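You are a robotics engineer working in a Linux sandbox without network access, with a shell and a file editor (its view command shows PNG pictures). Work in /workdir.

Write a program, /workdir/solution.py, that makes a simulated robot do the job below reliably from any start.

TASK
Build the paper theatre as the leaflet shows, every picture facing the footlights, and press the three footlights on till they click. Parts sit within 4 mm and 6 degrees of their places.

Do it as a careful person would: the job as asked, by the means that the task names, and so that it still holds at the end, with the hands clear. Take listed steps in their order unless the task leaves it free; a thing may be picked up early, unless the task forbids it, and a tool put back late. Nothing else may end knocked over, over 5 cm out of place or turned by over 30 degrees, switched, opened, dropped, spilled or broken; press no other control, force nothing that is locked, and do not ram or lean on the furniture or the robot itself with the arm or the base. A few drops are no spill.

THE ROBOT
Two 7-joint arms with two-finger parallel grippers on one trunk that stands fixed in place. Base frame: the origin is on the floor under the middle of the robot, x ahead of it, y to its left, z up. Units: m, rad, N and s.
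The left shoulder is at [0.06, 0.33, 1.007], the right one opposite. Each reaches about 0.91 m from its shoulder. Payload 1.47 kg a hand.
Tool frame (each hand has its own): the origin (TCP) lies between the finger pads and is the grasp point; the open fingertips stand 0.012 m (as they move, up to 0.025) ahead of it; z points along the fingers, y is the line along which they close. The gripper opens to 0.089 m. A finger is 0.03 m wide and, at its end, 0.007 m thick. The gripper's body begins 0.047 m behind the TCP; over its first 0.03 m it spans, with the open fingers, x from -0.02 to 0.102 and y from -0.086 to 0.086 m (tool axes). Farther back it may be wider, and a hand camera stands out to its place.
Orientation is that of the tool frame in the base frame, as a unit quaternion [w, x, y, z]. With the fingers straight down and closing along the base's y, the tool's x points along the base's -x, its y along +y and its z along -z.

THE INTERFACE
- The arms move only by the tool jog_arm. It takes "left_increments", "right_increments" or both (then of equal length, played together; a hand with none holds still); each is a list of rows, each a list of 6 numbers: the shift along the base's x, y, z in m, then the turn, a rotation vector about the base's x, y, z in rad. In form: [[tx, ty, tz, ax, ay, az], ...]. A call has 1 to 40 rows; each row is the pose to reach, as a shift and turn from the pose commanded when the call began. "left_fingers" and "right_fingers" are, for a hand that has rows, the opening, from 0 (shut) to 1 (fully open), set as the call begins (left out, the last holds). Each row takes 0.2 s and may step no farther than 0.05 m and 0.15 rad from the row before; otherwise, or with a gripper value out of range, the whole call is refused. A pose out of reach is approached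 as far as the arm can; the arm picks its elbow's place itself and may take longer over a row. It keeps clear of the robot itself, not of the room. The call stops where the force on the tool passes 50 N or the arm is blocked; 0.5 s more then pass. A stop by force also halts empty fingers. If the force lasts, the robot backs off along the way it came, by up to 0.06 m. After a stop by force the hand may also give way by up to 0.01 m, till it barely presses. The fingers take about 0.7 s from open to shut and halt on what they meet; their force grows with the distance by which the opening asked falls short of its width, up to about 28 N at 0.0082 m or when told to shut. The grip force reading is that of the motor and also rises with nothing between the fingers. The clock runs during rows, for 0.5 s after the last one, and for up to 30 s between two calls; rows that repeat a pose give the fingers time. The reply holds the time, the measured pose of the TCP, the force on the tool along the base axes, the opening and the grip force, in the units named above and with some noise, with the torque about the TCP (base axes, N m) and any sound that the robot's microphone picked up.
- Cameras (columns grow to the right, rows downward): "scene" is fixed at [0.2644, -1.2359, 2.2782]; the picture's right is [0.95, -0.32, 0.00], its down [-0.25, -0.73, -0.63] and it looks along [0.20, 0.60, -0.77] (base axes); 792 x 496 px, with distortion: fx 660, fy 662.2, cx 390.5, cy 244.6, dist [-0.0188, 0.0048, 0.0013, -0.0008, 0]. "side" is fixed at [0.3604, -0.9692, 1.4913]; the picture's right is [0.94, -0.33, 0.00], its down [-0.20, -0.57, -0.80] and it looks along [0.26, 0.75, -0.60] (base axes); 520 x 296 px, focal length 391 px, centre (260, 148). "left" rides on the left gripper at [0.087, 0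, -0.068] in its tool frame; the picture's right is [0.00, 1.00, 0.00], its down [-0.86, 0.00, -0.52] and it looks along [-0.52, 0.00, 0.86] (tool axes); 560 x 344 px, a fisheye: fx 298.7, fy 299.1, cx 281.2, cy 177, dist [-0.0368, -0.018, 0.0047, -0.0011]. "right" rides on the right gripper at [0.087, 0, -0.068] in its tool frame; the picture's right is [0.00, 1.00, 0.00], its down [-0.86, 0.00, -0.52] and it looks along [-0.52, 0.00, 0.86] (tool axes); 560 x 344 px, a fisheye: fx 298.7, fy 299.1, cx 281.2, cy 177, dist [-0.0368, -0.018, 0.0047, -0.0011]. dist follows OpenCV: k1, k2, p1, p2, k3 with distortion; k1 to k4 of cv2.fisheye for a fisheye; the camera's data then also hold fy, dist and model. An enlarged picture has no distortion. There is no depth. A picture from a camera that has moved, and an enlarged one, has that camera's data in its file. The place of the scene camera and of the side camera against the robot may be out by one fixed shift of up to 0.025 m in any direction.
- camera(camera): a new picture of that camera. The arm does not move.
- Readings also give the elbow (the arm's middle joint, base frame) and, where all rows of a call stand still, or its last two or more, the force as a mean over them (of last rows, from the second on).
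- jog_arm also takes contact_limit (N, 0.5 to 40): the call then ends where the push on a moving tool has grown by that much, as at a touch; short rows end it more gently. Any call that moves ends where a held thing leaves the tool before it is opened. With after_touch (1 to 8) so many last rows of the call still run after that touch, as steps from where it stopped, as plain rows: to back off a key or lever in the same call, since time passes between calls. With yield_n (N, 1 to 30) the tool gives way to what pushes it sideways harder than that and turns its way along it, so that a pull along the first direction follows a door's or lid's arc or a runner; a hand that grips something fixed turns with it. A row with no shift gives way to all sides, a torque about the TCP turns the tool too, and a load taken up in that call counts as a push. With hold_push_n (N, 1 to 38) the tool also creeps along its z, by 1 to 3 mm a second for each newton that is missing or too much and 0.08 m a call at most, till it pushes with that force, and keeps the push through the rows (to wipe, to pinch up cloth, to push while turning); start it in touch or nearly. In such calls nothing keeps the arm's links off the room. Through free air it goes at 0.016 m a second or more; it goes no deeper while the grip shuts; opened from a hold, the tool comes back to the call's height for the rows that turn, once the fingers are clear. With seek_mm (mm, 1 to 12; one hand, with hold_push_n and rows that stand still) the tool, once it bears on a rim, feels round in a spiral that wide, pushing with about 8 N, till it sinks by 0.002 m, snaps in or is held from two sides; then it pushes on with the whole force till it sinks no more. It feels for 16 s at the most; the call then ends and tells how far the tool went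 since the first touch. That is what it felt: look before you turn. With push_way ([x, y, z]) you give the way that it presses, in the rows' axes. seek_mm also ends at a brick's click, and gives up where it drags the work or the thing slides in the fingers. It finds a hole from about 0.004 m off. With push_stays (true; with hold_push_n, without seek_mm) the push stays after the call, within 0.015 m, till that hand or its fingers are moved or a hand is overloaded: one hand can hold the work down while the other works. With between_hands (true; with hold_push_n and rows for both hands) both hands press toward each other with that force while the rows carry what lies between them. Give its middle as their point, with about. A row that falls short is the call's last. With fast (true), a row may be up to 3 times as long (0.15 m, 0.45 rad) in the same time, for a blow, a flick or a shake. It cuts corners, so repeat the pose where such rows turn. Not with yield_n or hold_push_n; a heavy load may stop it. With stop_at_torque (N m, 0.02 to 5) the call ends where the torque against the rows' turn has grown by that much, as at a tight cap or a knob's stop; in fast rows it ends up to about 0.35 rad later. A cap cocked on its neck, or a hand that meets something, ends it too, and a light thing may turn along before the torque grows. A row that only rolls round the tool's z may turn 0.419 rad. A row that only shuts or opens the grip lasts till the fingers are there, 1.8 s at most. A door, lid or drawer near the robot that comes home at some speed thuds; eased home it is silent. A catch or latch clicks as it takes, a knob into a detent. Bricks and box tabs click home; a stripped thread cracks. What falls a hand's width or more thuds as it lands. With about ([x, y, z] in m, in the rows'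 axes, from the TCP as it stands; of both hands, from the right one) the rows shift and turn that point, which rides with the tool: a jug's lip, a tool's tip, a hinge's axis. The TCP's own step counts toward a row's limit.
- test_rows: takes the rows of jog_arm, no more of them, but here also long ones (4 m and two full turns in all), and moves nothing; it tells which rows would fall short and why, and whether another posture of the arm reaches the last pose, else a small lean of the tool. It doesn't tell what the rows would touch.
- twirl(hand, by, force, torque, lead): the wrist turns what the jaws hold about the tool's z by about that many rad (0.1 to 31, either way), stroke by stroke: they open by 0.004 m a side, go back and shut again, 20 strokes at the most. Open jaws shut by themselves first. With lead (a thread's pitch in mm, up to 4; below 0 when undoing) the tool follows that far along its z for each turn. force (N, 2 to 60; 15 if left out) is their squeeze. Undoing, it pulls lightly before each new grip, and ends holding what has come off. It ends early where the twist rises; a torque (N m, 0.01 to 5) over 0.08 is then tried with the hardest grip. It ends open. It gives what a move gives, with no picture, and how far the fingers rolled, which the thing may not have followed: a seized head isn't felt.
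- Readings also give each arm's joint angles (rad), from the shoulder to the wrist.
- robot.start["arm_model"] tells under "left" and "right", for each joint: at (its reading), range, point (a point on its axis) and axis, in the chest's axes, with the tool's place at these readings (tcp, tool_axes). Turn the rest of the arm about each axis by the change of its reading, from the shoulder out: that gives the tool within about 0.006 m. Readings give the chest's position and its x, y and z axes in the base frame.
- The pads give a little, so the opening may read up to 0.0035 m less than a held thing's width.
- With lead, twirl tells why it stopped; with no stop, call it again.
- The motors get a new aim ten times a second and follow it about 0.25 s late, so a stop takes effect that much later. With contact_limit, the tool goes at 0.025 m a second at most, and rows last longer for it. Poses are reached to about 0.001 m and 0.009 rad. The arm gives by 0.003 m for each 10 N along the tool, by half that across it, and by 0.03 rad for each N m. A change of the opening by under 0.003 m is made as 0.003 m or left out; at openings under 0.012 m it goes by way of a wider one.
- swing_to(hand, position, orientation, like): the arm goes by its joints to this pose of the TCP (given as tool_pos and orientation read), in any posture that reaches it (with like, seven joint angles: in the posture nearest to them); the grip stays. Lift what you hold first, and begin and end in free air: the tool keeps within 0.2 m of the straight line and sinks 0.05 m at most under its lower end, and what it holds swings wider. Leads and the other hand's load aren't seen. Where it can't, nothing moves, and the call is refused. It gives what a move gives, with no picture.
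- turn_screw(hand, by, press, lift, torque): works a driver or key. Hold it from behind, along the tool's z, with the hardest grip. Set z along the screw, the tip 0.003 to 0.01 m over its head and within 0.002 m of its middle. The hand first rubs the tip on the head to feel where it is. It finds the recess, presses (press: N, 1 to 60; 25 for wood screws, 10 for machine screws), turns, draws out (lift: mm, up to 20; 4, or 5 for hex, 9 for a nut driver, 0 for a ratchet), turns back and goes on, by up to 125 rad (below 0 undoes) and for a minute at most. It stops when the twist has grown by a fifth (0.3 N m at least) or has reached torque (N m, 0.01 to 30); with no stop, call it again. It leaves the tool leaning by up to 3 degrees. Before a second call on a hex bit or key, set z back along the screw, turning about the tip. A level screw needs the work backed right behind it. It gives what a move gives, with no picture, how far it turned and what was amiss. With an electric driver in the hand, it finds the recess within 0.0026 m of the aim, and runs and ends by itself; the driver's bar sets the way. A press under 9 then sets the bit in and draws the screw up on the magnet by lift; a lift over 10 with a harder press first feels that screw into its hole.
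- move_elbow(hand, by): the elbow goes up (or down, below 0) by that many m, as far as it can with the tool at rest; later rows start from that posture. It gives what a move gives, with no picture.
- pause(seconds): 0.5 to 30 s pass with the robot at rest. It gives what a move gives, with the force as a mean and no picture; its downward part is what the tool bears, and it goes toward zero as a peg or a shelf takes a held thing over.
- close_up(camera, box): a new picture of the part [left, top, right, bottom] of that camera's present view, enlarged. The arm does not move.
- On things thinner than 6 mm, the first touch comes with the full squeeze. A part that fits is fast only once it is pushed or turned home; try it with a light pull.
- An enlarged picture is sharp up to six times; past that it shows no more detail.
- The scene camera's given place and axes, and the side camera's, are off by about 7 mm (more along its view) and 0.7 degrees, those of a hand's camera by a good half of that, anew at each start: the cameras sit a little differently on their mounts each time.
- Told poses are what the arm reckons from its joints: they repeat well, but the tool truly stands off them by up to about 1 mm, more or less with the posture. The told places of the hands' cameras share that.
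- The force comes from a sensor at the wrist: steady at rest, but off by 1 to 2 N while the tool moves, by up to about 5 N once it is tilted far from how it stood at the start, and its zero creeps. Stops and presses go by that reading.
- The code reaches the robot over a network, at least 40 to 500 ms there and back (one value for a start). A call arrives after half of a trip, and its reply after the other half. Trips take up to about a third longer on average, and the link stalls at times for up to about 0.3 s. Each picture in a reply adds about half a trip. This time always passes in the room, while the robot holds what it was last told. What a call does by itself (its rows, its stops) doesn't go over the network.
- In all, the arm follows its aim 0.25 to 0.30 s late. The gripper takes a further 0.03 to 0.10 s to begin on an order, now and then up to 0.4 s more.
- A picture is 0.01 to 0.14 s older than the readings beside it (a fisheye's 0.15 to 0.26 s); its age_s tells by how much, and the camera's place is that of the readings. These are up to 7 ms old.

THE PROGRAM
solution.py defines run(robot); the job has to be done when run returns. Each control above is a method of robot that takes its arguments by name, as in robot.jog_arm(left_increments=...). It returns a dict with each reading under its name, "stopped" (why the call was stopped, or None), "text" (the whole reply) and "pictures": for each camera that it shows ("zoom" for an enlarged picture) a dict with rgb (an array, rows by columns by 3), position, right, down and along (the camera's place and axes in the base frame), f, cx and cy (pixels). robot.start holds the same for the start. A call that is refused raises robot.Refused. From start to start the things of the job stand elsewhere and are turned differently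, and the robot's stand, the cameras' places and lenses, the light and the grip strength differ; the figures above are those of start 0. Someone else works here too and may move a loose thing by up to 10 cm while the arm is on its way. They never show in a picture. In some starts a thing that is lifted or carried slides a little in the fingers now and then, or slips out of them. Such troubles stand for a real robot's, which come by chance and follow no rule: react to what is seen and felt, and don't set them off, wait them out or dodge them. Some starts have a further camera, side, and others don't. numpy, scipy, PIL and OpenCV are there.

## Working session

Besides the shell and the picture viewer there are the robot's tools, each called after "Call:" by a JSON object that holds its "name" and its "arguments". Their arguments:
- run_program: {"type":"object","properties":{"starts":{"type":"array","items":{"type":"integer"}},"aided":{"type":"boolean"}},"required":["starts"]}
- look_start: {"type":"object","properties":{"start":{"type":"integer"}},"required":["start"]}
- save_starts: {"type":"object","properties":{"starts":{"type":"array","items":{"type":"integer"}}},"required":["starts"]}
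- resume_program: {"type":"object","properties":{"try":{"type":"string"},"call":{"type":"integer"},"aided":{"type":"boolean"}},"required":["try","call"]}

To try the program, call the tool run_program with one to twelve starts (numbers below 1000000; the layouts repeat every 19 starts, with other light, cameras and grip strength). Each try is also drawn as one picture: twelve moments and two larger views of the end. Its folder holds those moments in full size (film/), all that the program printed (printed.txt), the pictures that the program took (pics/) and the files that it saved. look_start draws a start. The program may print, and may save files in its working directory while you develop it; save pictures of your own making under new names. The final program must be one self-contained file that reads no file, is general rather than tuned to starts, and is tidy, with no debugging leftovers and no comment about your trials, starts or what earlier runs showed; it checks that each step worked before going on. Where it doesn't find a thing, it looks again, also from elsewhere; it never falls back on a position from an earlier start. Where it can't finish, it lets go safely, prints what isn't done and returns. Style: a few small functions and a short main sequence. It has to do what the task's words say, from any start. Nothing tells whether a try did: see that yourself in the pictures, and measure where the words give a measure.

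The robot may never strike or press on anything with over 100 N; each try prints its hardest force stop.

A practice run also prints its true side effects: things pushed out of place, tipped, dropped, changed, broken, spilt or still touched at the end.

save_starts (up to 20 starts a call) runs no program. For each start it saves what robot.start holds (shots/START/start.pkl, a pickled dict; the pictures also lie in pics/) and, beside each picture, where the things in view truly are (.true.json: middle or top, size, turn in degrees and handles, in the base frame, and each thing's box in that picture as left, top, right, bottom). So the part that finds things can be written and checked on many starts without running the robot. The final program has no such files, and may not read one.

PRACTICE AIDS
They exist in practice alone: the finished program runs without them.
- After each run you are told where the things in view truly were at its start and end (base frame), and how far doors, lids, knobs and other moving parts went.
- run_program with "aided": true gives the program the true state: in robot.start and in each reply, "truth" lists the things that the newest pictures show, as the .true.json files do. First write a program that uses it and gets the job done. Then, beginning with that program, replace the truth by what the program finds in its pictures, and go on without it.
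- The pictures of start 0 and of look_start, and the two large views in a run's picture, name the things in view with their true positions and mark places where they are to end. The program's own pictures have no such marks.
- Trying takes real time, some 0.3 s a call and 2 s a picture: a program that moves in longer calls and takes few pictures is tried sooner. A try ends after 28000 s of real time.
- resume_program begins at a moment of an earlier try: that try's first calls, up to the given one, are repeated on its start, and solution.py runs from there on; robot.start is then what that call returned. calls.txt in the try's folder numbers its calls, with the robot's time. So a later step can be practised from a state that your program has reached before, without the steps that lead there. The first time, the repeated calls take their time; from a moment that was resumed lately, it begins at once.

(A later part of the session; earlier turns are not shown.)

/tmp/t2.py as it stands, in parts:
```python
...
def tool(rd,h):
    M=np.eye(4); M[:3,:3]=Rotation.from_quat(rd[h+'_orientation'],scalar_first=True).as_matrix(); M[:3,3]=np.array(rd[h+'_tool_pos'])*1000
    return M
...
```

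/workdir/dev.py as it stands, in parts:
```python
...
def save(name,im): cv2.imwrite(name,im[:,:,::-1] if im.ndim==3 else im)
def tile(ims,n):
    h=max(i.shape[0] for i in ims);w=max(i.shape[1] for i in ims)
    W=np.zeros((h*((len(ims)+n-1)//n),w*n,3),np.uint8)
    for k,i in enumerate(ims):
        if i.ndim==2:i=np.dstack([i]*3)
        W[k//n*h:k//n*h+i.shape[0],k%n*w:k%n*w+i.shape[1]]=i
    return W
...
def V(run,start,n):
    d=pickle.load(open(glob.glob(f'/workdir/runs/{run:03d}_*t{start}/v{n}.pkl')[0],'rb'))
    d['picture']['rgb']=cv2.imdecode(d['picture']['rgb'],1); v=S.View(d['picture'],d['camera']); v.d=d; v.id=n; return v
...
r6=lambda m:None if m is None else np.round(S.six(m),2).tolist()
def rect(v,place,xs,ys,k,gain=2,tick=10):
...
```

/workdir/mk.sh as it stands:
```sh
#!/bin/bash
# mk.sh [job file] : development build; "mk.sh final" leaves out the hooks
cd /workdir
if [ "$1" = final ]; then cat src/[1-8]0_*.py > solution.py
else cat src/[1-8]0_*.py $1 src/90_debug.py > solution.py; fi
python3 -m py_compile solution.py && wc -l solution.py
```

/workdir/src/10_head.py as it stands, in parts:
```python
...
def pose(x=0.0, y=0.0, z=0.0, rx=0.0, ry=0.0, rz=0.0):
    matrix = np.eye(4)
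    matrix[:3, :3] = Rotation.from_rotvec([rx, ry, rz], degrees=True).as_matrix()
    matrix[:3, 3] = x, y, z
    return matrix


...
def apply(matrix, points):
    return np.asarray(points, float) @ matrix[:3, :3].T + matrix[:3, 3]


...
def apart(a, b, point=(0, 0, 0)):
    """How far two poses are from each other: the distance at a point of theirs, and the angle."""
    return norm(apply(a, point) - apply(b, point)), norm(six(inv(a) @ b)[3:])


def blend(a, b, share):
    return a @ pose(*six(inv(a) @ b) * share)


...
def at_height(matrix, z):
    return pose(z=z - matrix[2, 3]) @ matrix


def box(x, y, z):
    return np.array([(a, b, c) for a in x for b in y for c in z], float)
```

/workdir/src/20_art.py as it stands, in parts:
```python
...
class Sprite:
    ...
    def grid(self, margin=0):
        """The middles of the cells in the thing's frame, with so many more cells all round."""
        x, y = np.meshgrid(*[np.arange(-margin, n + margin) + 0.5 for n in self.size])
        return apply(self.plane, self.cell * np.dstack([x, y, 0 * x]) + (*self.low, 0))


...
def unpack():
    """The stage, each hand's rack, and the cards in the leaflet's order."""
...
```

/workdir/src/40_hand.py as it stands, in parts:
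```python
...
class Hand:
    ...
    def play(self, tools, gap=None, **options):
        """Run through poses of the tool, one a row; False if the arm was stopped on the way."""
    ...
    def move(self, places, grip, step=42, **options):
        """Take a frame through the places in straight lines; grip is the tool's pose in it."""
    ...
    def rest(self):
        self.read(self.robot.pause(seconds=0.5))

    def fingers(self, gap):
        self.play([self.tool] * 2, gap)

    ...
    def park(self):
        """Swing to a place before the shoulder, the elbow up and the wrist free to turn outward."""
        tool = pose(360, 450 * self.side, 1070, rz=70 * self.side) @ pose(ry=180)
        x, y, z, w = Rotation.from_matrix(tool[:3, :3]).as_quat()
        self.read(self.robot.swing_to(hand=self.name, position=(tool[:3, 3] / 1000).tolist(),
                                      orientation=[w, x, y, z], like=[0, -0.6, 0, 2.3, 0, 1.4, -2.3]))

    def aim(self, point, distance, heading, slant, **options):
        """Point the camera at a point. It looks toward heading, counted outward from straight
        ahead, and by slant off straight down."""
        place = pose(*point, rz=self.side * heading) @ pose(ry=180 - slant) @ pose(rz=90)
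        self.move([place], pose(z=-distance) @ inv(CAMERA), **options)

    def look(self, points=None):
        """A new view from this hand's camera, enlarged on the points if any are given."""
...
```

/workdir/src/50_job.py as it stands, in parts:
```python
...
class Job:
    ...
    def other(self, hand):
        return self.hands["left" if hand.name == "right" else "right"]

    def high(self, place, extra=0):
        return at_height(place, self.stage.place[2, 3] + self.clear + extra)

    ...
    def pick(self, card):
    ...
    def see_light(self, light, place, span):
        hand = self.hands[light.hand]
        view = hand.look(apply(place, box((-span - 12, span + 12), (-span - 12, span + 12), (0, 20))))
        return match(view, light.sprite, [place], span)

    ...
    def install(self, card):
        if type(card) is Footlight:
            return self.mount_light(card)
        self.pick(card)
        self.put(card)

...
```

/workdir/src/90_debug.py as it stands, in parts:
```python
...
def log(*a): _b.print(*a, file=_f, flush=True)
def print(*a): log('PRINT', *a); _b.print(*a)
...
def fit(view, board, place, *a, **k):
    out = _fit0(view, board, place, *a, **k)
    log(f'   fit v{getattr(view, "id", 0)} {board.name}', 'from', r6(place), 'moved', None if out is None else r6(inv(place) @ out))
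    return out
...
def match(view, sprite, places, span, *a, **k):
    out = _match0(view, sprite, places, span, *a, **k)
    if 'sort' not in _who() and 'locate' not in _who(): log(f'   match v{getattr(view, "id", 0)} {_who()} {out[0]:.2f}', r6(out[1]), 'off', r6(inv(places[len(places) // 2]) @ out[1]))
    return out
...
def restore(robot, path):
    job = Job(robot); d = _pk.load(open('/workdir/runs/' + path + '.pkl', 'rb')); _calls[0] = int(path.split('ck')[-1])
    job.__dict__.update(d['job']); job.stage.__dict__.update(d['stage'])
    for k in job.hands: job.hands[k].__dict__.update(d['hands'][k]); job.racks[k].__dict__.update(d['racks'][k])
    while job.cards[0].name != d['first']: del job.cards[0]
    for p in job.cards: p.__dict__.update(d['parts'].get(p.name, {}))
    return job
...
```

```bash
cd /workdir && grep -A45 "===== crest" runs/029_start32/log.txt | cut -c1-190 | sed -n 14,42p; grep -B3 -A32 "===== beam" runs/029_start28/log.txt | cut -c1-190 | sed -n '1,4p;15,36p'
```

```text
  #408 t815.2 l put n2 at [502.8, -176.5, 979.2] e [0.2, 0.3, -0.2, 0.2, -0.0, 0.2] F [0.2, -0.1, 0.3] gap 2.7 25.1 q [0.7, 0.4, 0.1, 1.6, 0.5, 0.8, -1.1] 
  #410 view 86 l put (560, 560)
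   fit v86 stage from [544.65, -188.84, 770.14, 0.0, 0.0, -89.66] moved [0.21, -0.07, 0.0, 0.0, 0.0, -0.06]
OWN crest [544.58, -189.05, 770.14, 0.0, 0.0, -89.71]
  #411 view 87 r front_view/put (560, 560)
   fit v87 stage from [544.58, -189.05, 770.14, 0.0, 0.0, -89.71] moved [-0.22, -0.81, 1.02, 0.0, 0.0, -0.07]
HELD crest 0.83 [-0.0, -0.0, -1.0, 0.0, -0.0, 0.0]
  #412 view 88 l sway/put (560, 560)
   fit v88 beam from [508.58, -189.23, 913.14, 0.0, 0.0, -89.71] moved [0.98, 2.42, 0.0, 0.0, 0.0, -1.47]
  #413 t819.2 l insert/put n3 at [512.2, -178.0, 971.0] e [0.9, -0.1, 0.6, 0.2, -0.0, -0.1] F [0.3, -0.5, 0.8] gap 2.7 24.9 q [0.7, 0.5, 0.1, 1.5, 0.5, 0.8, -1.1] 
  #414 t821.4 l insert/put n9 at [511.9, -178.1, 966.0] e [0.6, -0.2, 13.6, -0.2, -0.4, -0.0] F [0.4, -0.4, 1.5] gap 2.7 25.8 q [0.7, 0.5, 0.1, 1.6, 0.5, 0.8, -1.1] stopped in row 7 (
IN [0.35, 0.91, 13.6, 0.42, -0.23, -0.05]
  #415 t822.9 l insert/put n5 at [512.4, -177.8, 965.8] e [1.1, 0.1, 13.4, -0.2, -0.3, 0.2] F [0.3, -0.7, 1.4] gap 2.7 25.4 q [0.7, 0.5, 0.1, 1.5, 0.5, 0.8, -1.1] stopped in row 4 (
IN [-0.0, 1.36, 13.39, 0.27, -0.17, 0.16]
  #416 t824.0 l insert/put n2 at [511.5, -177.4, 970.0] e [-1.3, 0.5, -0.4, 0.1, 0.5, 0.1] F [0.3, -0.5, 0.7] gap 2.7 25.1 q [0.7, 0.5, 0.1, 1.5, 0.5, 0.8, -1.1] 
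  #417 t826.6 l insert/put n9 at [512.4, -178.6, 952.7] e [-0.4, -0.7, 0.3, 0.3, -0.1, -0.4] F [0.4, -0.5, 0.7] gap 2.7 25.5 q [0.7, 0.5, 0.1, 1.5, 0.5, 0.8, -1.1] 
IN [0.45, 1.12, 0.18, 0.08, 0.34, -0.39]
  #418 t827.7 l settle/put n2 at [509.1, -177.1, 952.1] e [0.6, 1.3, -0.5, -0.2, 0.1, 0.1] F [0.7, -0.6, 0.6] gap 2.7 25.3 q [0.7, 0.5, 0.1, 1.6, 0.5, 0.8, -1.1] 
  #419 t828.9 l settle/put n2 at [508.2, -177.7, 952.2] e [-0.3, -0.5, 0.1, -0.2, 0.1, 0.1] F [0.8, -0.6, 0.5] gap 2.7 25.1 q [0.7, 0.5, 0.1, 1.6, 0.5, 0.8, -1.1] 
  #420 t830.2 l fingers/put n2 at [508.2, -177.7, 952.3] e [0.0, 0.0, 0.1, 0.0, 0.0, 0.0] F [0.5, -0.5, 0.7] gap 8.0 0.0 q [0.7, 0.5, 0.1, 1.6, 0.5, 0.8, -1.1] 
     TEXT heard: thud
  #421 t832.0 l put n5 at [508.9, -177.5, 981.0] e [0.6, 0.1, 0.7, 0.0, 0.0, 0.0] F [0.5, -0.4, 0.6] gap 8.0 0.0 q [0.7, 0.5, 0.1, 1.5, 0.4, 0.8, -1.1] 
  #422 t834.9 l put n11 at [543.3, -6.4, 982.6] e [-0.4, 0.4, -0.8, 0.2, 0.1, -0.1] F [0.3, -0.6, 0.7] gap 8.0 0.1 q [0.4, 0.2, 0.1, 1.8, 0.6, 0.9, -1.4] 
  #423 view 89 r front_view/put (560, 560)
   fit v89 stage from [544.58, -189.05, 770.14, 0.0, 0.0, -89.71] moved [-0.12, -0.74, 0.91, 0.0, 0.0, -0.05]
SEATED crest 0.17 [-18.83, 0.0, -11.23, -0.0, 3.6, -0.0]
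===== left footlight 423
  #426 t850.1 r mount_light n33 at [532.2, -426.8, 989.5] e [-0.2, 0.3, 0.4, -0.0, -0.0, -0.2] F [-1.4, -1.7, -2.3] gap 0.0 22.9 q [0.2, -0.3, -0.3, 2.5, 1.5, 0.1, -1.7] 
  #427 t851.8 r mount_light n5 at [532.3, -427.2, 832.8] e [-0.1, -0.1, -0.3, -0.1, -0.1, -0.0] F [-1.5, -1.5, -2.3] gap 60.4 0.1 q [0.0, 0.1, -0.3, 2.5, 2.5, 0.4, -2.7] 
SEATED right pillar 0.85 [-0.5, 0.0, 0.5, -0.0, -0.4, 0.0]
   match v78 put 0.85 [553.71, -150.6, 770.28, -0.39, 0.39, -89.73] off [-0.5, 0.0, 0.0, -0.5, -0.0, 0.0]
LEAN [np.float64(-0.25000000000000006), np.float64(-0.5000000000000001)]
===== beam 360
  #369 t680.7 r pick n5 at [694.6, -320.6, 968.9] e [-0.6, 0.6, 0.0, -0.2, 0.1, -0.0] F [0.8, -1.1, -0.5] gap 15.9 28.1 q [0.4, 0.7, -0.7, 1.2, 0.4, 1.4, -1.9] 
  #370 t683.2 r put n9 at [547.8, -56.7, 968.9] e [0.5, 0.4, 0.0, 0.2, 0.0, 0.1] F [0.9, -0.8, -1.3] gap 15.9 28.3 q [1.1, 0.4, -0.7, 1.7, 0.3, 1.2, -1.2] 
  #371 t684.2 r put n2 at [547.3, -57.9, 946.1] e [0.0, -0.8, 0.2, 0.3, 0.0, -0.1] F [0.7, -1.1, -1.1] gap 15.9 27.9 q [1.1, 0.4, -0.7, 1.7, 0.3, 1.2, -1.2] 
  #373 view 80 r put (560, 560)
   fit v80 stage from [589.27, -56.93, 770.28, 0.0, 0.0, -89.73] moved None
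OWN beam None
  #374 view 81 l front_view/put (560, 560)
   fit v81 stage from [589.27, -56.93, 770.28, 0.0, 0.0, -89.73] moved [-1.29, -0.35, -0.93, 0.0, 0.0, -0.04]
HELD beam 0.42 [1.0, 0.0, -1.5, -0.0, -0.0, -0.0]
  #375 t687.8 r insert/put n3 at [553.7, -56.8, 935.7] e [0.4, 0.3, -0.2, -0.1, -0.2, 0.1] F [0.7, -0.8, -0.9] gap 15.9 27.9 q [1.1, 0.4, -0.7, 1.7, 0.3, 1.1, -1.3] 
  #376 t689.5 r insert/put n5 at [554.3, -56.6, 929.7] e [1.0, 0.5, 6.8, -0.2, -0.3, 0.1] F [0.6, -1.2, -0.3] gap 15.9 28.1 q [1.1, 0.4, -0.7, 1.7, 0.3, 1.1, -1.3] stopped in row 5 (
IN [-0.41, 1.2, 6.83, 0.32, -0.16, 0.05]
  #377 t690.8 r insert/put n3 at [554.8, -56.6, 929.7] e [1.5, 0.5, 6.8, -0.2, -0.4, 0.1] F [0.7, -1.2, -0.2] gap 15.9 27.7 q [1.1, 0.4, -0.7, 1.7, 0.3, 1.1, -1.3] stopped in row 3 (
IN [-0.37, 1.74, 6.83, 0.4, -0.24, 0.05]
  #378 t691.9 r insert/put n2 at [554.4, -57.7, 935.6] e [-0.4, -0.6, -0.3, 0.2, -0.1, 0.1] F [0.8, -1.1, -1.0] gap 15.9 27.8 q [1.1, 0.4, -0.7, 1.7, 0.3, 1.1, -1.3] 
  #379 t693.6 r insert/put n5 at [556.4, -56.8, 929.6] e [1.6, 0.3, 6.7, -0.1, -0.4, 0.1] F [0.6, -1.1, 0.0] gap 15.9 27.5 q [1.1, 0.4, -0.7, 1.7, 0.3, 1.1, -1.3] stopped in row 5 (
IN [-0.24, 3.34, 6.73, 0.41, -0.08, 0.05]
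  #380 t695.0 r insert/put n3 at [556.8, -56.8, 929.6] e [2.0, 0.3, 6.7, -0.2, -0.5, -0.1] F [0.6, -1.2, 0.1] gap 15.9 28.0 q [1.1, 0.4, -0.7, 1.7, 0.3, 1.1, -1.3] stopped in row 3 (
IN [-0.2, 3.78, 6.73, 0.49, -0.16, -0.11]
  #381 t696.1 r insert/put n2 at [551.9, -57.0, 935.7] e [0.1, 0.1, -0.2, 0.2, 0.0, -0.1] F [0.7, -0.8, -1.2] gap 15.9 27.8 q [1.1, 0.4, -0.7, 1.7, 0.3, 1.1, -1.3] 
  #382 t697.8 r insert/put n5 at [553.6, -57.0, 929.5] e [1.8, 0.1, 6.6, 0.0, -0.3, -0.1] F [0.8, -1.1, -0.5] gap 15.9 27.9 q [1.1, 0.4, -0.7, 1.7, 0.3, 1.1, -1.3] stopped in row 5 (
IN [-0.1, 0.5, 6.63, 0.32, -0.0, -0.11]
```

```bash
cd /workdir && python3 - <<'E'
from dev import *
ims=[V(29,32,88).picture['rgb'],V(29,28,80).picture['rgb'],V(29,28,81).picture['rgb'],V(29,28,85).picture['rgb']]
save('v/a.png',tile([np.clip(i*1.4,0,255).astype(np.uint8) for i in ims],2))
E
grep "pillar\|LEAN" runs/029_start28/log.txt | grep -v "#" | cut -c1-150
```

```text
right pillar (-65, 95) 0.66 [0.11 0.66]
left pillar (-5, 35) 0.8 [0.35 0.8 ]
===== left pillar 319
GRIP left pillar [0.11, 0.2, 0.11, 0.01, -0.03, 0.26] -60
OWN left pillar [589.43, -55.67, 770.28, 0.0, 0.0, -89.8]
HELD left pillar 0.88 [-1.0, 0.0, -0.99, -0.0, 0.6, -0.0]
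SEATED left pillar 0.87 [0.0, 0.0, 0.5, -0.0, 0.4, 0.0]
LEAN [np.float64(-0.25000000000000006)]
===== right pillar 340
GRIP right pillar [0.7, 0.33, 0.49, 0.23, -0.1, -0.04] -3
OWN right pillar [589.27, -56.93, 770.28, 0.0, 0.0, -89.73]
HELD right pillar 0.84 [0.5, 0.0, -1.99, -0.0, -0.6, 0.0]
SEATED right pillar 0.85 [-0.5, 0.0, 0.5, -0.0, -0.4, 0.0]
LEAN [np.float64(-0.25000000000000006), np.float64(-0.5000000000000001)]
```

View /workdir/v/a.png

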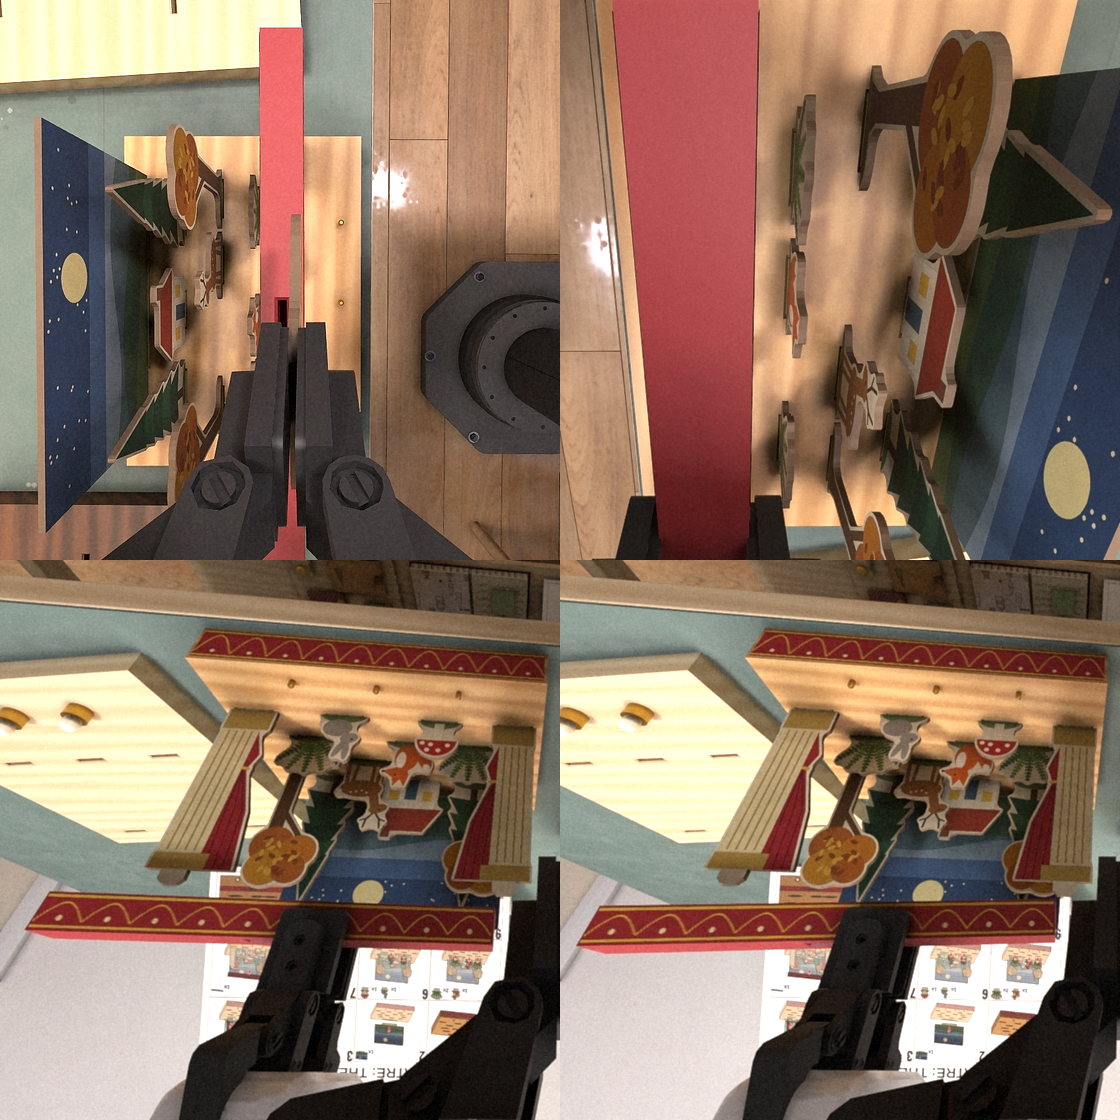

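```bash
cd /workdir && python3 - <<'E'
from dev import *
from sol import *
stage,racks,beam,cards=unpack(); C={c.name:c for c in cards}
stage.place=pose(589.27,-56.93,770.28,rz=-89.73); stage.holes={}
for n in (74,78,81,83,85):
    v=V(29,28,n)
    seen=fit(v,stage,stage.place,(0,1,2,5)); v.camera=stage.place@inv(seen)@v.camera
    for k in ('left pillar','right pillar'):
        c=C[k]; up=stage.place@pose(*c.slot); m=c.sprite.grid()[...,2]>1
        s,p=match(v,c.sprite,[up@pose(rx=a/2,ry=b/2) for a in range(-6,7) for b in range(-8,9)],3,m)
        print(n,k,round(s,2),r6(inv(up)@p),np.round(apply(inv(up)@p,(0,0,130)),1))
v=V(29,32,88); top=pose(508.58,-189.23,913.14,rz=-89.71)
f=fit(v,beam,top); print(r6(inv(top)@f))
im=rect(v,top,(-40,130),(-30,30),6,1.2)
v=V(29,28,81); seen=fit(v,stage,stage.place,(0,1,2,5)); v.camera=stage.place@inv(seen)@v.camera
im2=rect(v,stage.place@pose(0,-37.5,rx=90),(-125,125),(90,175),4,1.5)
save('v/a.png',tile([im,im2],1))
E
```

```text
74 left pillar 0.87 [0.51, -0.01, 1.0, 0.5, 0.5, -0.0] [  1.6  -1.1 131. ]
74 right pillar 0.34 [-2.78, 0.16, -3.2, 3.0, -4.0, 0.0] [-11.8  -6.6 126.3]
78 left pillar 0.84 [1.0, -0.03, 1.5, 1.0, 0.0, 0.0] [  1.   -2.3 131.5]
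78 right pillar 0.85 [-0.5, 0.0, 0.0, -0.5, -0.0, -0.0] [ -0.5   1.1 130. ]
81 left pillar 0.86 [1.0, -0.01, 1.0, 0.5, 0.0, -0.0] [  1.   -1.1 131. ]
81 right pillar 0.83 [-0.5, 0.0, 0.0, -0.5, -0.0, -0.0] [ -0.5   1.1 130. ]
83 left pillar 0.85 [0.5, 0.0, 0.5, 0.0, 0.0, -0.0] [  0.5   0.  130.5]
83 right pillar 0.85 [-0.5, 0.0, 0.0, -0.5, -0.0, -0.0] [ -0.5   1.1 130. ]
85 left pillar 0.85 [0.5, -0.01, 1.0, 0.5, 0.0, -0.0] [  0.5  -1.1 131. ]
85 right pillar 0.85 [-0.53, -0.03, 1.49, 1.0, -1.0, 0.0] [ -2.8  -2.3 131.5]
[0.98, 2.43, 0.0, 0.0, 0.0, -1.47]
```

View /workdir/v/a.png

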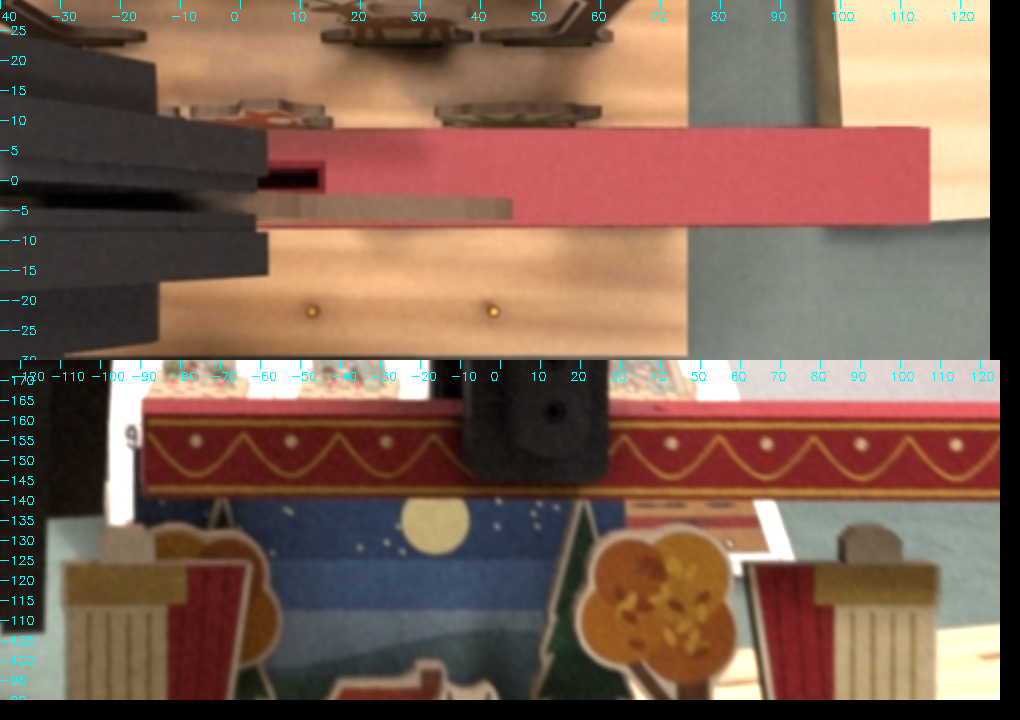

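```bash
cd /workdir && grep -A12 "===== beam" runs/029_start28/log.txt | cut -c1-170; grep -h "fit.* beam from" runs/029*/log.txt | cut -c1-140 | awk 'NR%1==0' | grep " 7[78][0-9]\.[0-9]*, 0"; python3 - <<'E'
from dev import *
from sol import *
v=V(29,28,79)
w=[V(29,28,n) for n in range(1,12)]; print([(x.id,x.d['who']) for x in w])
save('v/a.png',tile([v.picture['rgb'],[x for x in w if x.d['who']=='find'][0].picture['rgb']],2))
E
```

```text
===== beam 360
  #361 t668.6 l aim/watch/pick n2 at [419.8, 57.1, 967.3] e [0.7, -0.4, 0.1, 0.4, -0.1, 0.3] F [0.7, 0.8, 0.9] gap 0.0 22.8 q [0.5, -0.3, 0.3, 2.4, -0.5, 0.7, -2.0] 
  #362 t670.5 r pick n5 at [707.6, -324.5, 955.7] e [-0.0, -0.3, 0.8, -0.2, -0.0, 0.2] F [0.6, -1.2, -0.9] gap 59.7 0.0 q [0.4, 0.7, -0.6, 1.1, 0.4, 1.4, -2.0] 
  #363 view 79 r still_there/pick (560, 560)
   fit v79 beam from [707.61, -324.18, 780.12, 0.0, 0.0, -79.65] moved [-5.15, -11.63, 0.0, 0.0, 0.0, -0.16]
  #364 t672.0 r fingers/grasp/pick n2 at [707.4, -324.5, 955.4] e [-0.2, 0.0, -0.3, 0.0, -0.0, -0.0] F [0.7, -1.1, -0.7] gap 34.8 0.1 q [0.4, 0.7, -0.6, 1.1, 0.4, 1.4, -2
  #365 t673.7 r grasp/pick n5 at [694.9, -321.4, 820.3] e [-0.3, -0.2, -0.4, 0.1, -0.1, -0.0] F [0.8, -1.0, -0.5] gap 34.8 0.1 q [0.5, 0.8, -0.6, 1.4, 0.5, 1.1, -2.0] 
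  #366 t675.8 r grasp/pick n2 at [695.4, -320.8, 790.2] e [0.2, 0.4, 0.5, 0.0, -0.2, -0.0] F [0.8, -1.0, -0.4] gap 34.8 0.1 q [0.4, 0.9, -0.6, 1.4, 0.5, 1.0, -2.0] 
  #367 t677.3 r fingers/grasp/pick n2 at [695.4, -320.8, 790.2] e [0.0, 0.0, 0.0, -0.1, -0.1, -0.0] F [1.1, -1.3, -0.5] gap 15.9 28.0 q [0.4, 0.9, -0.6, 1.4, 0.5, 1.0, -2
GRIP beam [-0.31, 0.34, 0.48, 0.23, -0.1, -0.04] -80
  #368 t679.0 r pick n5 at [695.3, -321.4, 803.1] e [-0.1, -0.6, -0.1, 0.1, 0.1, 0.0] F [0.9, -1.1, -0.9] gap 15.9 27.6 q [0.4, 0.8, -0.6, 1.4, 0.5, 1.0, -2.0] 
  #369 t680.7 r pick n5 at [694.6, -320.6, 968.9] e [-0.6, 0.6, 0.0, -0.2, 0.1, -0.0] F [0.8, -1.1, -0.5] gap 15.9 28.1 q [0.4, 0.7, -0.7, 1.2, 0.4, 1.4, -1.9] 
  #370 t683.2 r put n9 at [547.8, -56.7, 968.9] e [0.5, 0.4, 0.0, 0.2, 0.0, 0.1] F [0.9, -0.8, -1.3] gap 15.9 28.3 q [1.1, 0.4, -0.7, 1.7, 0.3, 1.2, -1.2] 
   fit v83 beam from [674.28, -430.91, 780.32, 0.0, 0.0, -81.18] moved [-0.26, -0.45, 0.0, 0.0, 0.0, 0.19]
   fit v85 beam from [702.1, -397.1, 779.74, 0.0, 0.0, -82.54] moved [0.45, -0.21, 0.0, 0.0, 0.0, -0.12]
   fit v85 beam from [701.08, -427.31, 779.0, 0.0, 0.0, -85.25] moved [0.65, 0.92, 0.0, 0.0, 0.0, -0.02]
   fit v81 beam from [675.82, -478.36, 779.37, 0.0, 0.0, -87.37] moved [0.1, -0.1, 0.0, 0.0, 0.0, 0.03]
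   fit v81 beam from [700.91, -299.75, 779.78, 0.0, 0.0, -88.44] moved [-0.41, -1.11, 0.0, 0.0, 0.0, -0.06]
   fit v79 beam from [707.61, -324.18, 780.12, 0.0, 0.0, -79.65] moved [-5.15, -11.63, 0.0, 0.0, 0.0, -0.16]
   fit v81 beam from [668.63, -472.83, 780.11, 0.0, 0.0, -86.07] moved [-1.29, -2.09, 0.0, 0.0, 0.0, -0.12]
[(1, 'guesses/calibrate'), (2, 'calibrate'), (3, 'calibrate'), (4, 'calibrate'), (5, 'calibrate'), (6, 'guesses/find'), (7, 'find'), (8, 'sort_cards'), (9, 'guesses/calibrate'), (10, 'calibrate'), (11, 'calibrate')]
```

View /workdir/v/a.png

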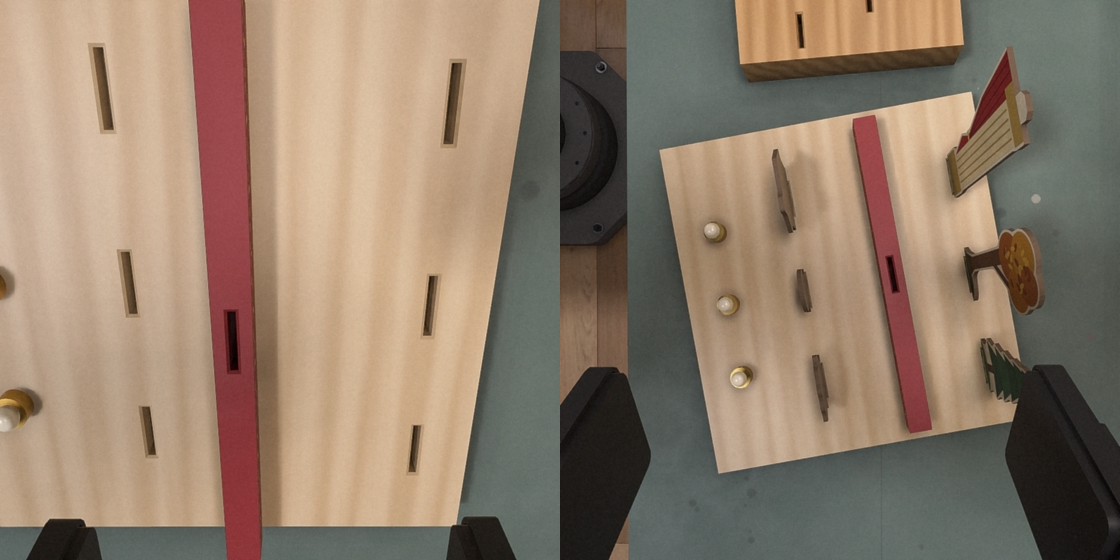

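```bash
cd /workdir && cat > e.py <<'E'
FROM=5
def run(robot):
    job=restore(robot,'029_start24/ck405')
    hand=job.hands['right']; w=job.hands['left']; light=job.cards[0]; stage=job.stage
    stage.place=fit(hand.look(apply(stage.place, stage.corners)), stage, stage.place)
    seat=stage.place@pose(*light.slot)
    job.see_light(light,seat,12)
    w.aim(apply(seat,(0,0,6)),230,-75,75,gap=89); w.rest()
    pts=apply(seat,box((-15,15),(-25,25),(-5,30)))
    w.look(pts)
    grip=inv(seat)@hand.tool
    log('REL',r6(grip@inv(light.grip)))
    for z in (-5,-9,-12,-15):
        hand.move([seat@pose(z=z)],grip,step=2.5,contact_limit=38); hand.rest(); log('F',z,hand.reply['right_wrist_force'],hand.reply['text'][:30])
        w.look(pts)
    hand.move([seat],grip)
    job.see_light(light,seat,12)
E
./mk.sh e.py
```

```text
969 solution.py
```

Call:
{"name": "resume_program", "arguments": {"try": "029_start24", "call": 419}}

```text
start 24: the program ran to its end; ended at 761 s after 3 calls; force stops 0; side effects: theatre light is still touched; picture: runs/030_start24/film.png
truly, at the start (base frame, m): theatre stage middle [0.652, -0.066, 0.758], turned -6.0 degrees; night sky backdrop middle [0.768, 0.185, 0.814], turned -90.0 degrees; pine cut-out middle [0.71, 0.26, 0.81], turned -90.0 degrees; pine cut-out middle [0.77, -0.445, 0.81], turned -90.0 degrees; cottage cut-out middle [0.645, -0.295, 0.782], turned -90.0 degrees; left oak cut-out middle [0.772, -0.377, 0.809], turned -90.0 degrees; right oak cut-out middle [0.708, 0.113, 0.809], turned -90.0 degrees; deer cut-out middle [0.645, 0.186, 0.785], turned -90.0 degrees; fern cut-out middle [0.645, 0.26, 0.77], turned -90.0 degrees; fern cut-out middle [0.645, -0.435, 0.77], turned -90.0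 degrees; fox cut-out middle [0.645, 0.11, 0.774], turned -90.0 degrees; toadstool cut-out middle [0.645, -0.365, 0.769], turned -90.0 degrees; hare cut-out middle [0.59, 0.26, 0.773], turned -90.0 degrees; left curtain pillar middle [0.708, 0.183, 0.819], turned -90.0 degrees; right curtain pillar middle [0.772, -0.292, 0.819], turned -90.0 degrees; star crest middle [0.59, 0.155, 0.768], turned -90.0 degrees
truly, at the end (base frame, m): theatre stage middle [0.585, -0.091, 0.758], turned -87.0 degrees; night sky backdrop middle [0.656, -0.087, 0.825], turned -87.0 degrees; pine cut-out middle [0.624, -0.029, 0.821], turned -87.0 degrees; pine cut-out middle [0.63, -0.149, 0.821], turned -87.0 degrees; cottage cut-out middle [0.627, -0.084, 0.793], turned -87.0 degrees; left oak cut-out middle [0.598, -0.02, 0.82], turned -87.0 degrees; right oak cut-out middle [0.605, -0.159, 0.82], turned -87.0 degrees; deer cut-out middle [0.602, -0.115, 0.796], turned -87.0 degrees; fern cut-out middle [0.572, -0.031, 0.781], turned -87.0 degrees; fern cut-out middle [0.578, -0.151, 0.781], turned -88.0 degrees; fox cut-out middle [0.574, -0.077, 0.785], turned -88.0 degrees; toadstool cut-out middle [0.547, -0.055, 0.78], turned -87.0 degrees; hare cut-out middle [0.55, -0.123, 0.784], turned -87.0 degrees; left curtain pillar middle [0.545, -0.006, 0.83], turned -87.0 degrees; right curtain pillar middle [0.553, -0.179, 0.83], turned -87.0 degrees; star crest middle [0.549, -0.092, 0.923], turned -88.0 degrees
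<run_path>.Trouble: the left arm did not reach its aim
```

```bash
cd /workdir && head -8 runs/030_start24/log.txt | cut -c1-250; python3 - <<'E'
from dev import *
save('v/a.png',tile([V(29,24,90).picture['rgb'],V(30,24,2).picture['rgb']],2))
E
```

```text
  #406 view 1 r  (560, 560)
   fit v1 stage from [585.24, -91.79, 770.1, 0.0, 0.0, -87.47] moved [-0.99, -0.28, 0.0, 0.0, 0.0, -0.12]
  #407 view 2 r see_light (560, 560)
   match v2 see_light 0.69 [517.42, -40.11, 770.1, 0.0, 0.0, -87.58] off [1.5, 2.7, 0.0, 0.0, 0.0, 0.0]
  #408 t761.1 l aim n33 at [463.6, 98.8, 860.3] e [-22.0, 29.0, 13.4, 0.1, 3.7, 9.2] F [0.3, -0.3, 0.2] gap 88.8 0.0 q [1.8, -1.5, -1.6, 2.5, -1.6, 0.7, -3.1] 
     TEXT left hand out of reach, approached as far as the arm can: row 30 (row 30: joint 7 at its end (1 is at the shoulder); short by 0.003 m and 0.017 rad)
Traceback (most recent call last):
  File "solution.py", line 967, in run
```

View /workdir/v/a.png

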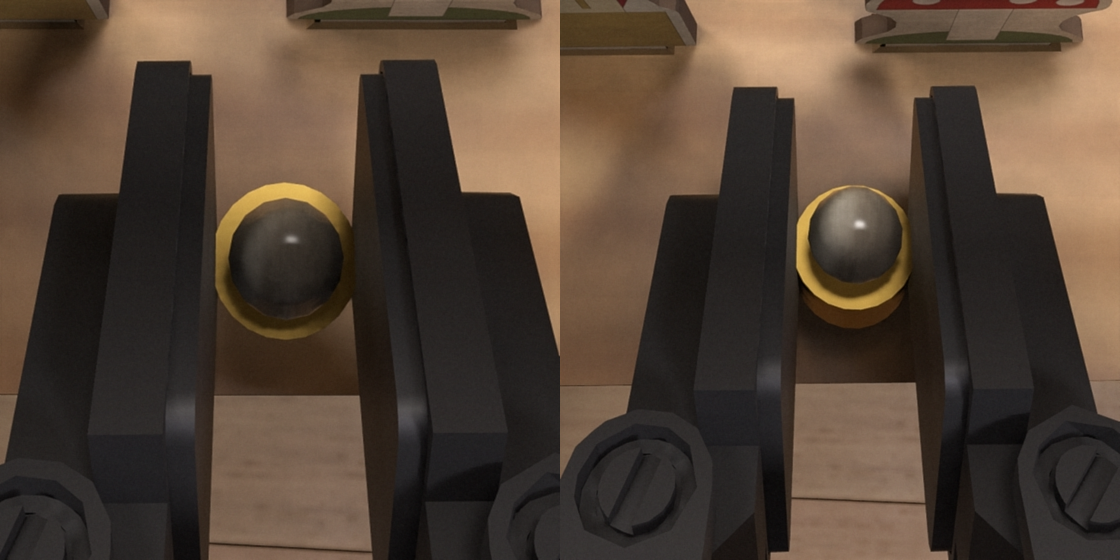

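```bash
cd /workdir && cat > e.py <<'E'
FROM=5
def run(robot):
    job=restore(robot,'029_start24/ck405')
    hand=job.hands['right']; light=job.cards[0]; stage=job.stage
    stage.place=fit(hand.look(apply(stage.place, stage.corners)), stage, stage.place)
    seat=stage.place@pose(*light.slot)
    s,seen=job.see_light(light,hand.tool@inv(light.grip),7)
    grip=inv(seen)@hand.tool
    for z in (9,6.5,5,3.5,2,0.5,-1,-2.5,-4,-5.5,-7,-9,0):
        hand.play([seat@pose(z=z)@grip]*4)
        p=hand.tool@inv(grip)
        s,seen=job.see_light(light,p,7)
        log('NOTE',z,r6(inv(seat)@p),hand.reply['right_wrist_force'],hand.reply['right_torque'],'snap' in hand.reply['text'],round(s,2),r6(inv(p)@seen)[:2])
E
./mk.sh e.py
```

```text
965 solution.py
```

Call:
{"name": "resume_program", "arguments": {"try": "029_start24", "call": 416}}

```text
start 24: the program ran to its end; ended at 771 s after 28 calls; force stops 1, the hardest at 58 N; side effects: theatre stage is still touched; theatre light is still touched; picture: runs/031_start24/film.png
truly, at the start (base frame, m): theatre stage middle [0.652, -0.066, 0.758], turned -6.0 degrees; night sky backdrop middle [0.768, 0.185, 0.814], turned -90.0 degrees; pine cut-out middle [0.71, 0.26, 0.81], turned -90.0 degrees; pine cut-out middle [0.77, -0.445, 0.81], turned -90.0 degrees; cottage cut-out middle [0.645, -0.295, 0.782], turned -90.0 degrees; left oak cut-out middle [0.772, -0.377, 0.809], turned -90.0 degrees; right oak cut-out middle [0.708, 0.113, 0.809], turned -90.0 degrees; deer cut-out middle [0.645, 0.186, 0.785], turned -90.0 degrees; fern cut-out middle [0.645, 0.26, 0.77], turned -90.0 degrees; fern cut-out middle [0.645, -0.435, 0.77], turned -90.0 degrees; fox cut-out middle [0.645,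 0.11, 0.774], turned -90.0 degrees; toadstool cut-out middle [0.645, -0.365, 0.769], turned -90.0 degrees; hare cut-out middle [0.59, 0.26, 0.773], turned -90.0 degrees; left curtain pillar middle [0.708, 0.183, 0.819], turned -90.0 degrees; right curtain pillar middle [0.772, -0.292, 0.819], turned -90.0 degrees; star crest middle [0.59, 0.155, 0.768], turned -90.0 degrees
truly, at the end (base frame, m): theatre stage middle [0.585, -0.09, 0.758], turned -87.0 degrees; night sky backdrop middle [0.657, -0.087, 0.825], turned -87.0 degrees; pine cut-out middle [0.625, -0.029, 0.821], turned -88.0 degrees; pine cut-out middle [0.63, -0.149, 0.821], turned -87.0 degrees; cottage cut-out middle [0.627, -0.083, 0.793], turned -87.0 degrees; left oak cut-out middle [0.598, -0.02, 0.82], turned -87.0 degrees; right oak cut-out middle [0.605, -0.159, 0.82], turned -87.0 degrees; deer cut-out middle [0.602, -0.115, 0.796], turned -87.0 degrees; fern cut-out middle [0.573, -0.031, 0.781], turned -87.0 degrees; fern cut-out middle [0.578, -0.151, 0.781], turned -88.0 degrees; fox cut-out middle [0.575, -0.077, 0.785], turned -88.0 degrees; toadstool cut-out middle [0.548, -0.054, 0.78], turned -87.0 degrees; hare cut-out middle [0.551, -0.122, 0.784], turned -87.0 degrees; left curtain pillar middle [0.545, -0.006, 0.83], turned -87.0 degrees; right curtain pillar middle [0.553, -0.179, 0.83], turned -87.0 degrees; star crest middle [0.549, -0.092, 0.923], turned -88.0 degrees
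```

```bash
cd /workdir && grep "NOTE\|fit" runs/031_start24/log.txt | cut -c1-250
```

```text
   fit v1 stage from [585.24, -91.79, 770.1, 0.0, 0.0, -87.47] moved [-0.84, -0.27, 0.0, 0.0, 0.0, -0.14]
NOTE 9 [0.17, 1.18, 8.68, 0.21, 0.22, 0.02] [0.0, 1.3, -1.0] [-0.13, -0.13, -0.12] False 0.9 [0.0, 0.0]
NOTE 6.5 [0.92, -0.07, 6.91, 0.35, -0.39, -0.03] [0.3, -0.5, 0.2] [-0.21, -0.16, -0.18] False 0.9 [0.0, 0.0]
NOTE 5 [0.79, -0.17, 5.84, -0.05, -0.03, -0.24] [0.1, -1.2, 2.5] [-0.23, -0.14, -0.17] False 0.9 [0.0, 0.0]
NOTE 3.5 [0.85, 0.03, 4.54, -0.05, -0.13, -0.29] [-1.2, -2.7, 5.3] [-0.26, -0.14, -0.17] False 0.89 [0.0, 0.3]
NOTE 2 [0.64, 0.58, 3.82, -0.14, 0.39, 0.22] [-1.3, -3.7, 8.1] [-0.28, -0.2, -0.2] False 0.82 [0.0, 0.3]
NOTE 0.5 [0.53, 0.64, 1.31, 0.36, -0.24, -0.34] [-1.6, -4.8, 9.6] [-0.31, -0.2, -0.21] False 0.79 [0.0, 0.3]
NOTE -1 [0.72, 0.53, -0.96, -0.05, 0.03, 0.17] [0.7, -4.8, 9.3] [-0.3, -0.26, -0.18] True 0.82 [0.0, 0.0]
NOTE -2.5 [0.61, 0.51, -0.94, 0.11, 0.02, -0.34] [-0.2, -6.3, 11.5] [-0.29, -0.23, -0.15] False 0.82 [0.3, 0.0]
NOTE -4 [0.71, 0.56, -0.94, 0.62, -0.04, -0.24] [-0.5, -6.8, 16.6] [-0.28, -0.33, -0.27] False 0.83 [0.0, 0.0]
NOTE -5.5 [0.65, 0.56, -1.02, 0.21, 0.07, -0.19] [-4.0, -9.4, 27.3] [-0.37, -0.37, -0.24] False 0.83 [0.0, 0.3]
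NOTE -7 [0.63, 0.61, -1.03, 0.73, 0.26, -0.09] [-6.2, -11.0, 38.7] [-0.5, -0.37, -0.4] False 0.83 [0.0, 0.0]
NOTE -9 [0.58, 0.11, -0.73, 0.72, 0.11, -0.03] [-1.9, -0.8, 2.5] [-0.21, -0.08, -0.16] False 0.85 [0.0, -0.0]
NOTE 0 [0.6, 0.09, -0.68, -0.15, -0.03, -0.24] [-1.2, -1.7, 0.7] [-0.16, -0.13, -0.11] False 0.83 [0.0, 0.0]
```

```bash
cd /workdir && python3 - <<'E'
import glob,re,numpy as np
seqs=[]
for d in glob.glob('runs/029_*'):
    cur={'l':[],'r':[]}; last=0
    for l in open(d+'/log.txt'):
        m=re.match(r'  #(\d+) t\S+ (\w) (\S*) n(\d+) at (\[.*?\]) e (\[.*?\]).*\] (.*)$',l)
        if not m: continue
        h=m[2]; e=eval(m[6]); 
        if m[7].strip() or max(map(abs,e))>2.5 or not re.search('pick|put',m[3]):
            seqs.append(cur[h]); cur[h]=[]
        else: cur[h].append((m[3],e,eval(m[5])))
    seqs+=cur.values()
for lag in (1,2,3,4):
    a=np.array([[s[i][1],s[i+lag][1]] for s in seqs for i in range(len(s)-lag)])
    print(lag,len(a),np.round([np.corrcoef(a[:,0,k],a[:,1,k])[0,1] for k in range(6)],2))
for n in (1,2,3,5,8,12):
    a=np.array([np.sum([x[1] for x in s[i:i+n]],0) for s in seqs for i in range(len(s)-n)])
    print('sum',n,np.round(a.std(0),2))
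import collections
D=collections.defaultdict(list)
for s in seqs:
    for w,e,_ in s: D[w].append(e)
for w in D: print(w,len(D[w]),np.round(np.mean(D[w],0),2),np.round(np.std(D[w],0),2))
E
```

```text
1 2406 [-0.38 -0.43 -0.42 -0.21 -0.24 -0.25]
2 2371 [-0.09 -0.04 -0.02 -0.11 -0.14 -0.11]
3 2338 [-0.04 -0.02 -0.06 -0.05 -0.03 -0.09]
4 2305 [ 0.    0.04  0.01 -0.05 -0.03 -0.02]
sum 1 [0.36 0.39 0.47 0.16 0.16 0.16]
sum 2 [0.4  0.42 0.51 0.2  0.19 0.2 ]
sum 3 [0.41 0.43 0.53 0.22 0.21 0.22]
sum 5 [0.41 0.45 0.53 0.24 0.23 0.23]
sum 8 [0.41 0.46 0.54 0.26 0.25 0.25]
sum 12 [0.43 0.46 0.56 0.29 0.29 0.28]
pick 477 [ 0.03  0.04  0.09  0.    0.01 -0.  ] [0.41 0.41 0.46 0.15 0.17 0.16]
fingers/grasp/pick 318 [-0.02 -0.02  0.09  0.02 -0.01  0.  ] [0.2  0.22 0.28 0.14 0.12 0.12]
grasp/pick 318 [-0.03 -0.01 -0.02 -0.01  0.01  0.  ] [0.39 0.39 0.56 0.16 0.17 0.18]
put 652 [-0.05 -0.01 -0.16 -0.01 -0.01  0.01] [0.38 0.46 0.49 0.15 0.15 0.16]
insert/put 334 [ 0.09 -0.    0.05  0.    0.   -0.01] [0.34 0.35 0.44 0.17 0.17 0.19]
fingers/put 157 [-0.05 -0.   -0.16  0.    0.02  0.01] [0.26 0.2  0.48 0.14 0.18 0.14]
aim/watch/pick 159 [-0.01 -0.   -0.05 -0.01 -0.02 -0.03] [0.4  0.5  0.41 0.2  0.16 0.19]
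settle/put 40 [ 0.02  0.05  0.01  0.01 -0.04  0.02] [0.42 0.35 0.31 0.17 0.2  0.2 ]
```

```bash
cd /workdir && cat > e.py <<'E'
import random
def survey(job, card, c):
    hand=job.hands[card.hand]; rack=job.racks[card.hand]
    log('NOTE drop at',np.round(c),'rack',np.round(apply(inv(rack.place),c)),'stage',np.round(apply(inv(job.stage.place),c))); c[2]=780
    hand.move([job.high(hand.tool,70)],pose())
    job.other(hand).park(); hand.park()
    pts=apply(pose(*c),box((-130,130),(-140,140),(0,)))
    vs=[]
    for h,s in ((20,50),(90,35),(90,0),(90,-25)):
        try: hand.aim(c,350,h,s,gap=89)
        except Trouble as t: log('NOTE aim',h,s,t)
        hand.rest(); vs.append(hand.look(pts))
    hand.park()
    log('NOTE views',[v.id for v in vs],_calls[0])
    _pk.dump(dict(name=card.name,c=c,views=[v.id for v in vs],call=_calls[0],stage=job.stage.place,racks={k:r.place for k,r in job.racks.items()},todo={p.name:getattr(p,'source',None) for p in job.cards},lost=list(LOST)),open(f'drop{_calls[0]}.pkl','wb'))
LOST=[]
def build(job):
    rng=random.Random(int(job.stage.place[0,3]*1000))
    k=rng.randrange(3); i=0
    while job.cards:
        card=job.cards[0]; hand=job.hands[card.hand]; i+=1
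        if type(card) is Footlight: break
        try:
            if i%3==k or card.name in('beam','crest') and any('pillar' in n or n=='beam' for n in LOST):
                log('=====',card.name,_calls[0])
                job.pick(card)
                a=hand.tool@inv(card.grip); lane=(card.slot[1]-50)/2
                w=at_height(job.stage.place@pose(-135*hand.side,lane),a[2,3]); b=at_height(job.stage.place@pose(card.slot[0],lane),a[2,3])
                l1,l2=apart(a,w)[0],apart(w,b)[0]; d=rng.uniform(10,l1+l2)
                p=[blend(a,w,d/l1)] if d<l1 else [w,blend(w,b,(d-l1)/l2)]
                p[-1]=p[-1]@pose(rx=rng.uniform(-3,3),ry=rng.uniform(-10,10))
                hand.move(p,card.grip); hand.fingers(40)
                survey(job,card,p[-1][:3,3].copy()); LOST.append(card.name)
            else: job.install(card)
        except Trouble as t:
            log('NOTE trouble',t)
            if hand.gap>1:
                hand.move([job.high(hand.tool,150),job.high(job.racks[hand.name].place@pose(-230*hand.side,-30),14)@card.grip],pose()); hand.fingers(40); LOST.append(card.name)
        del job.cards[0]
E
./mk.sh e.py
```

```text
991 solution.py
```

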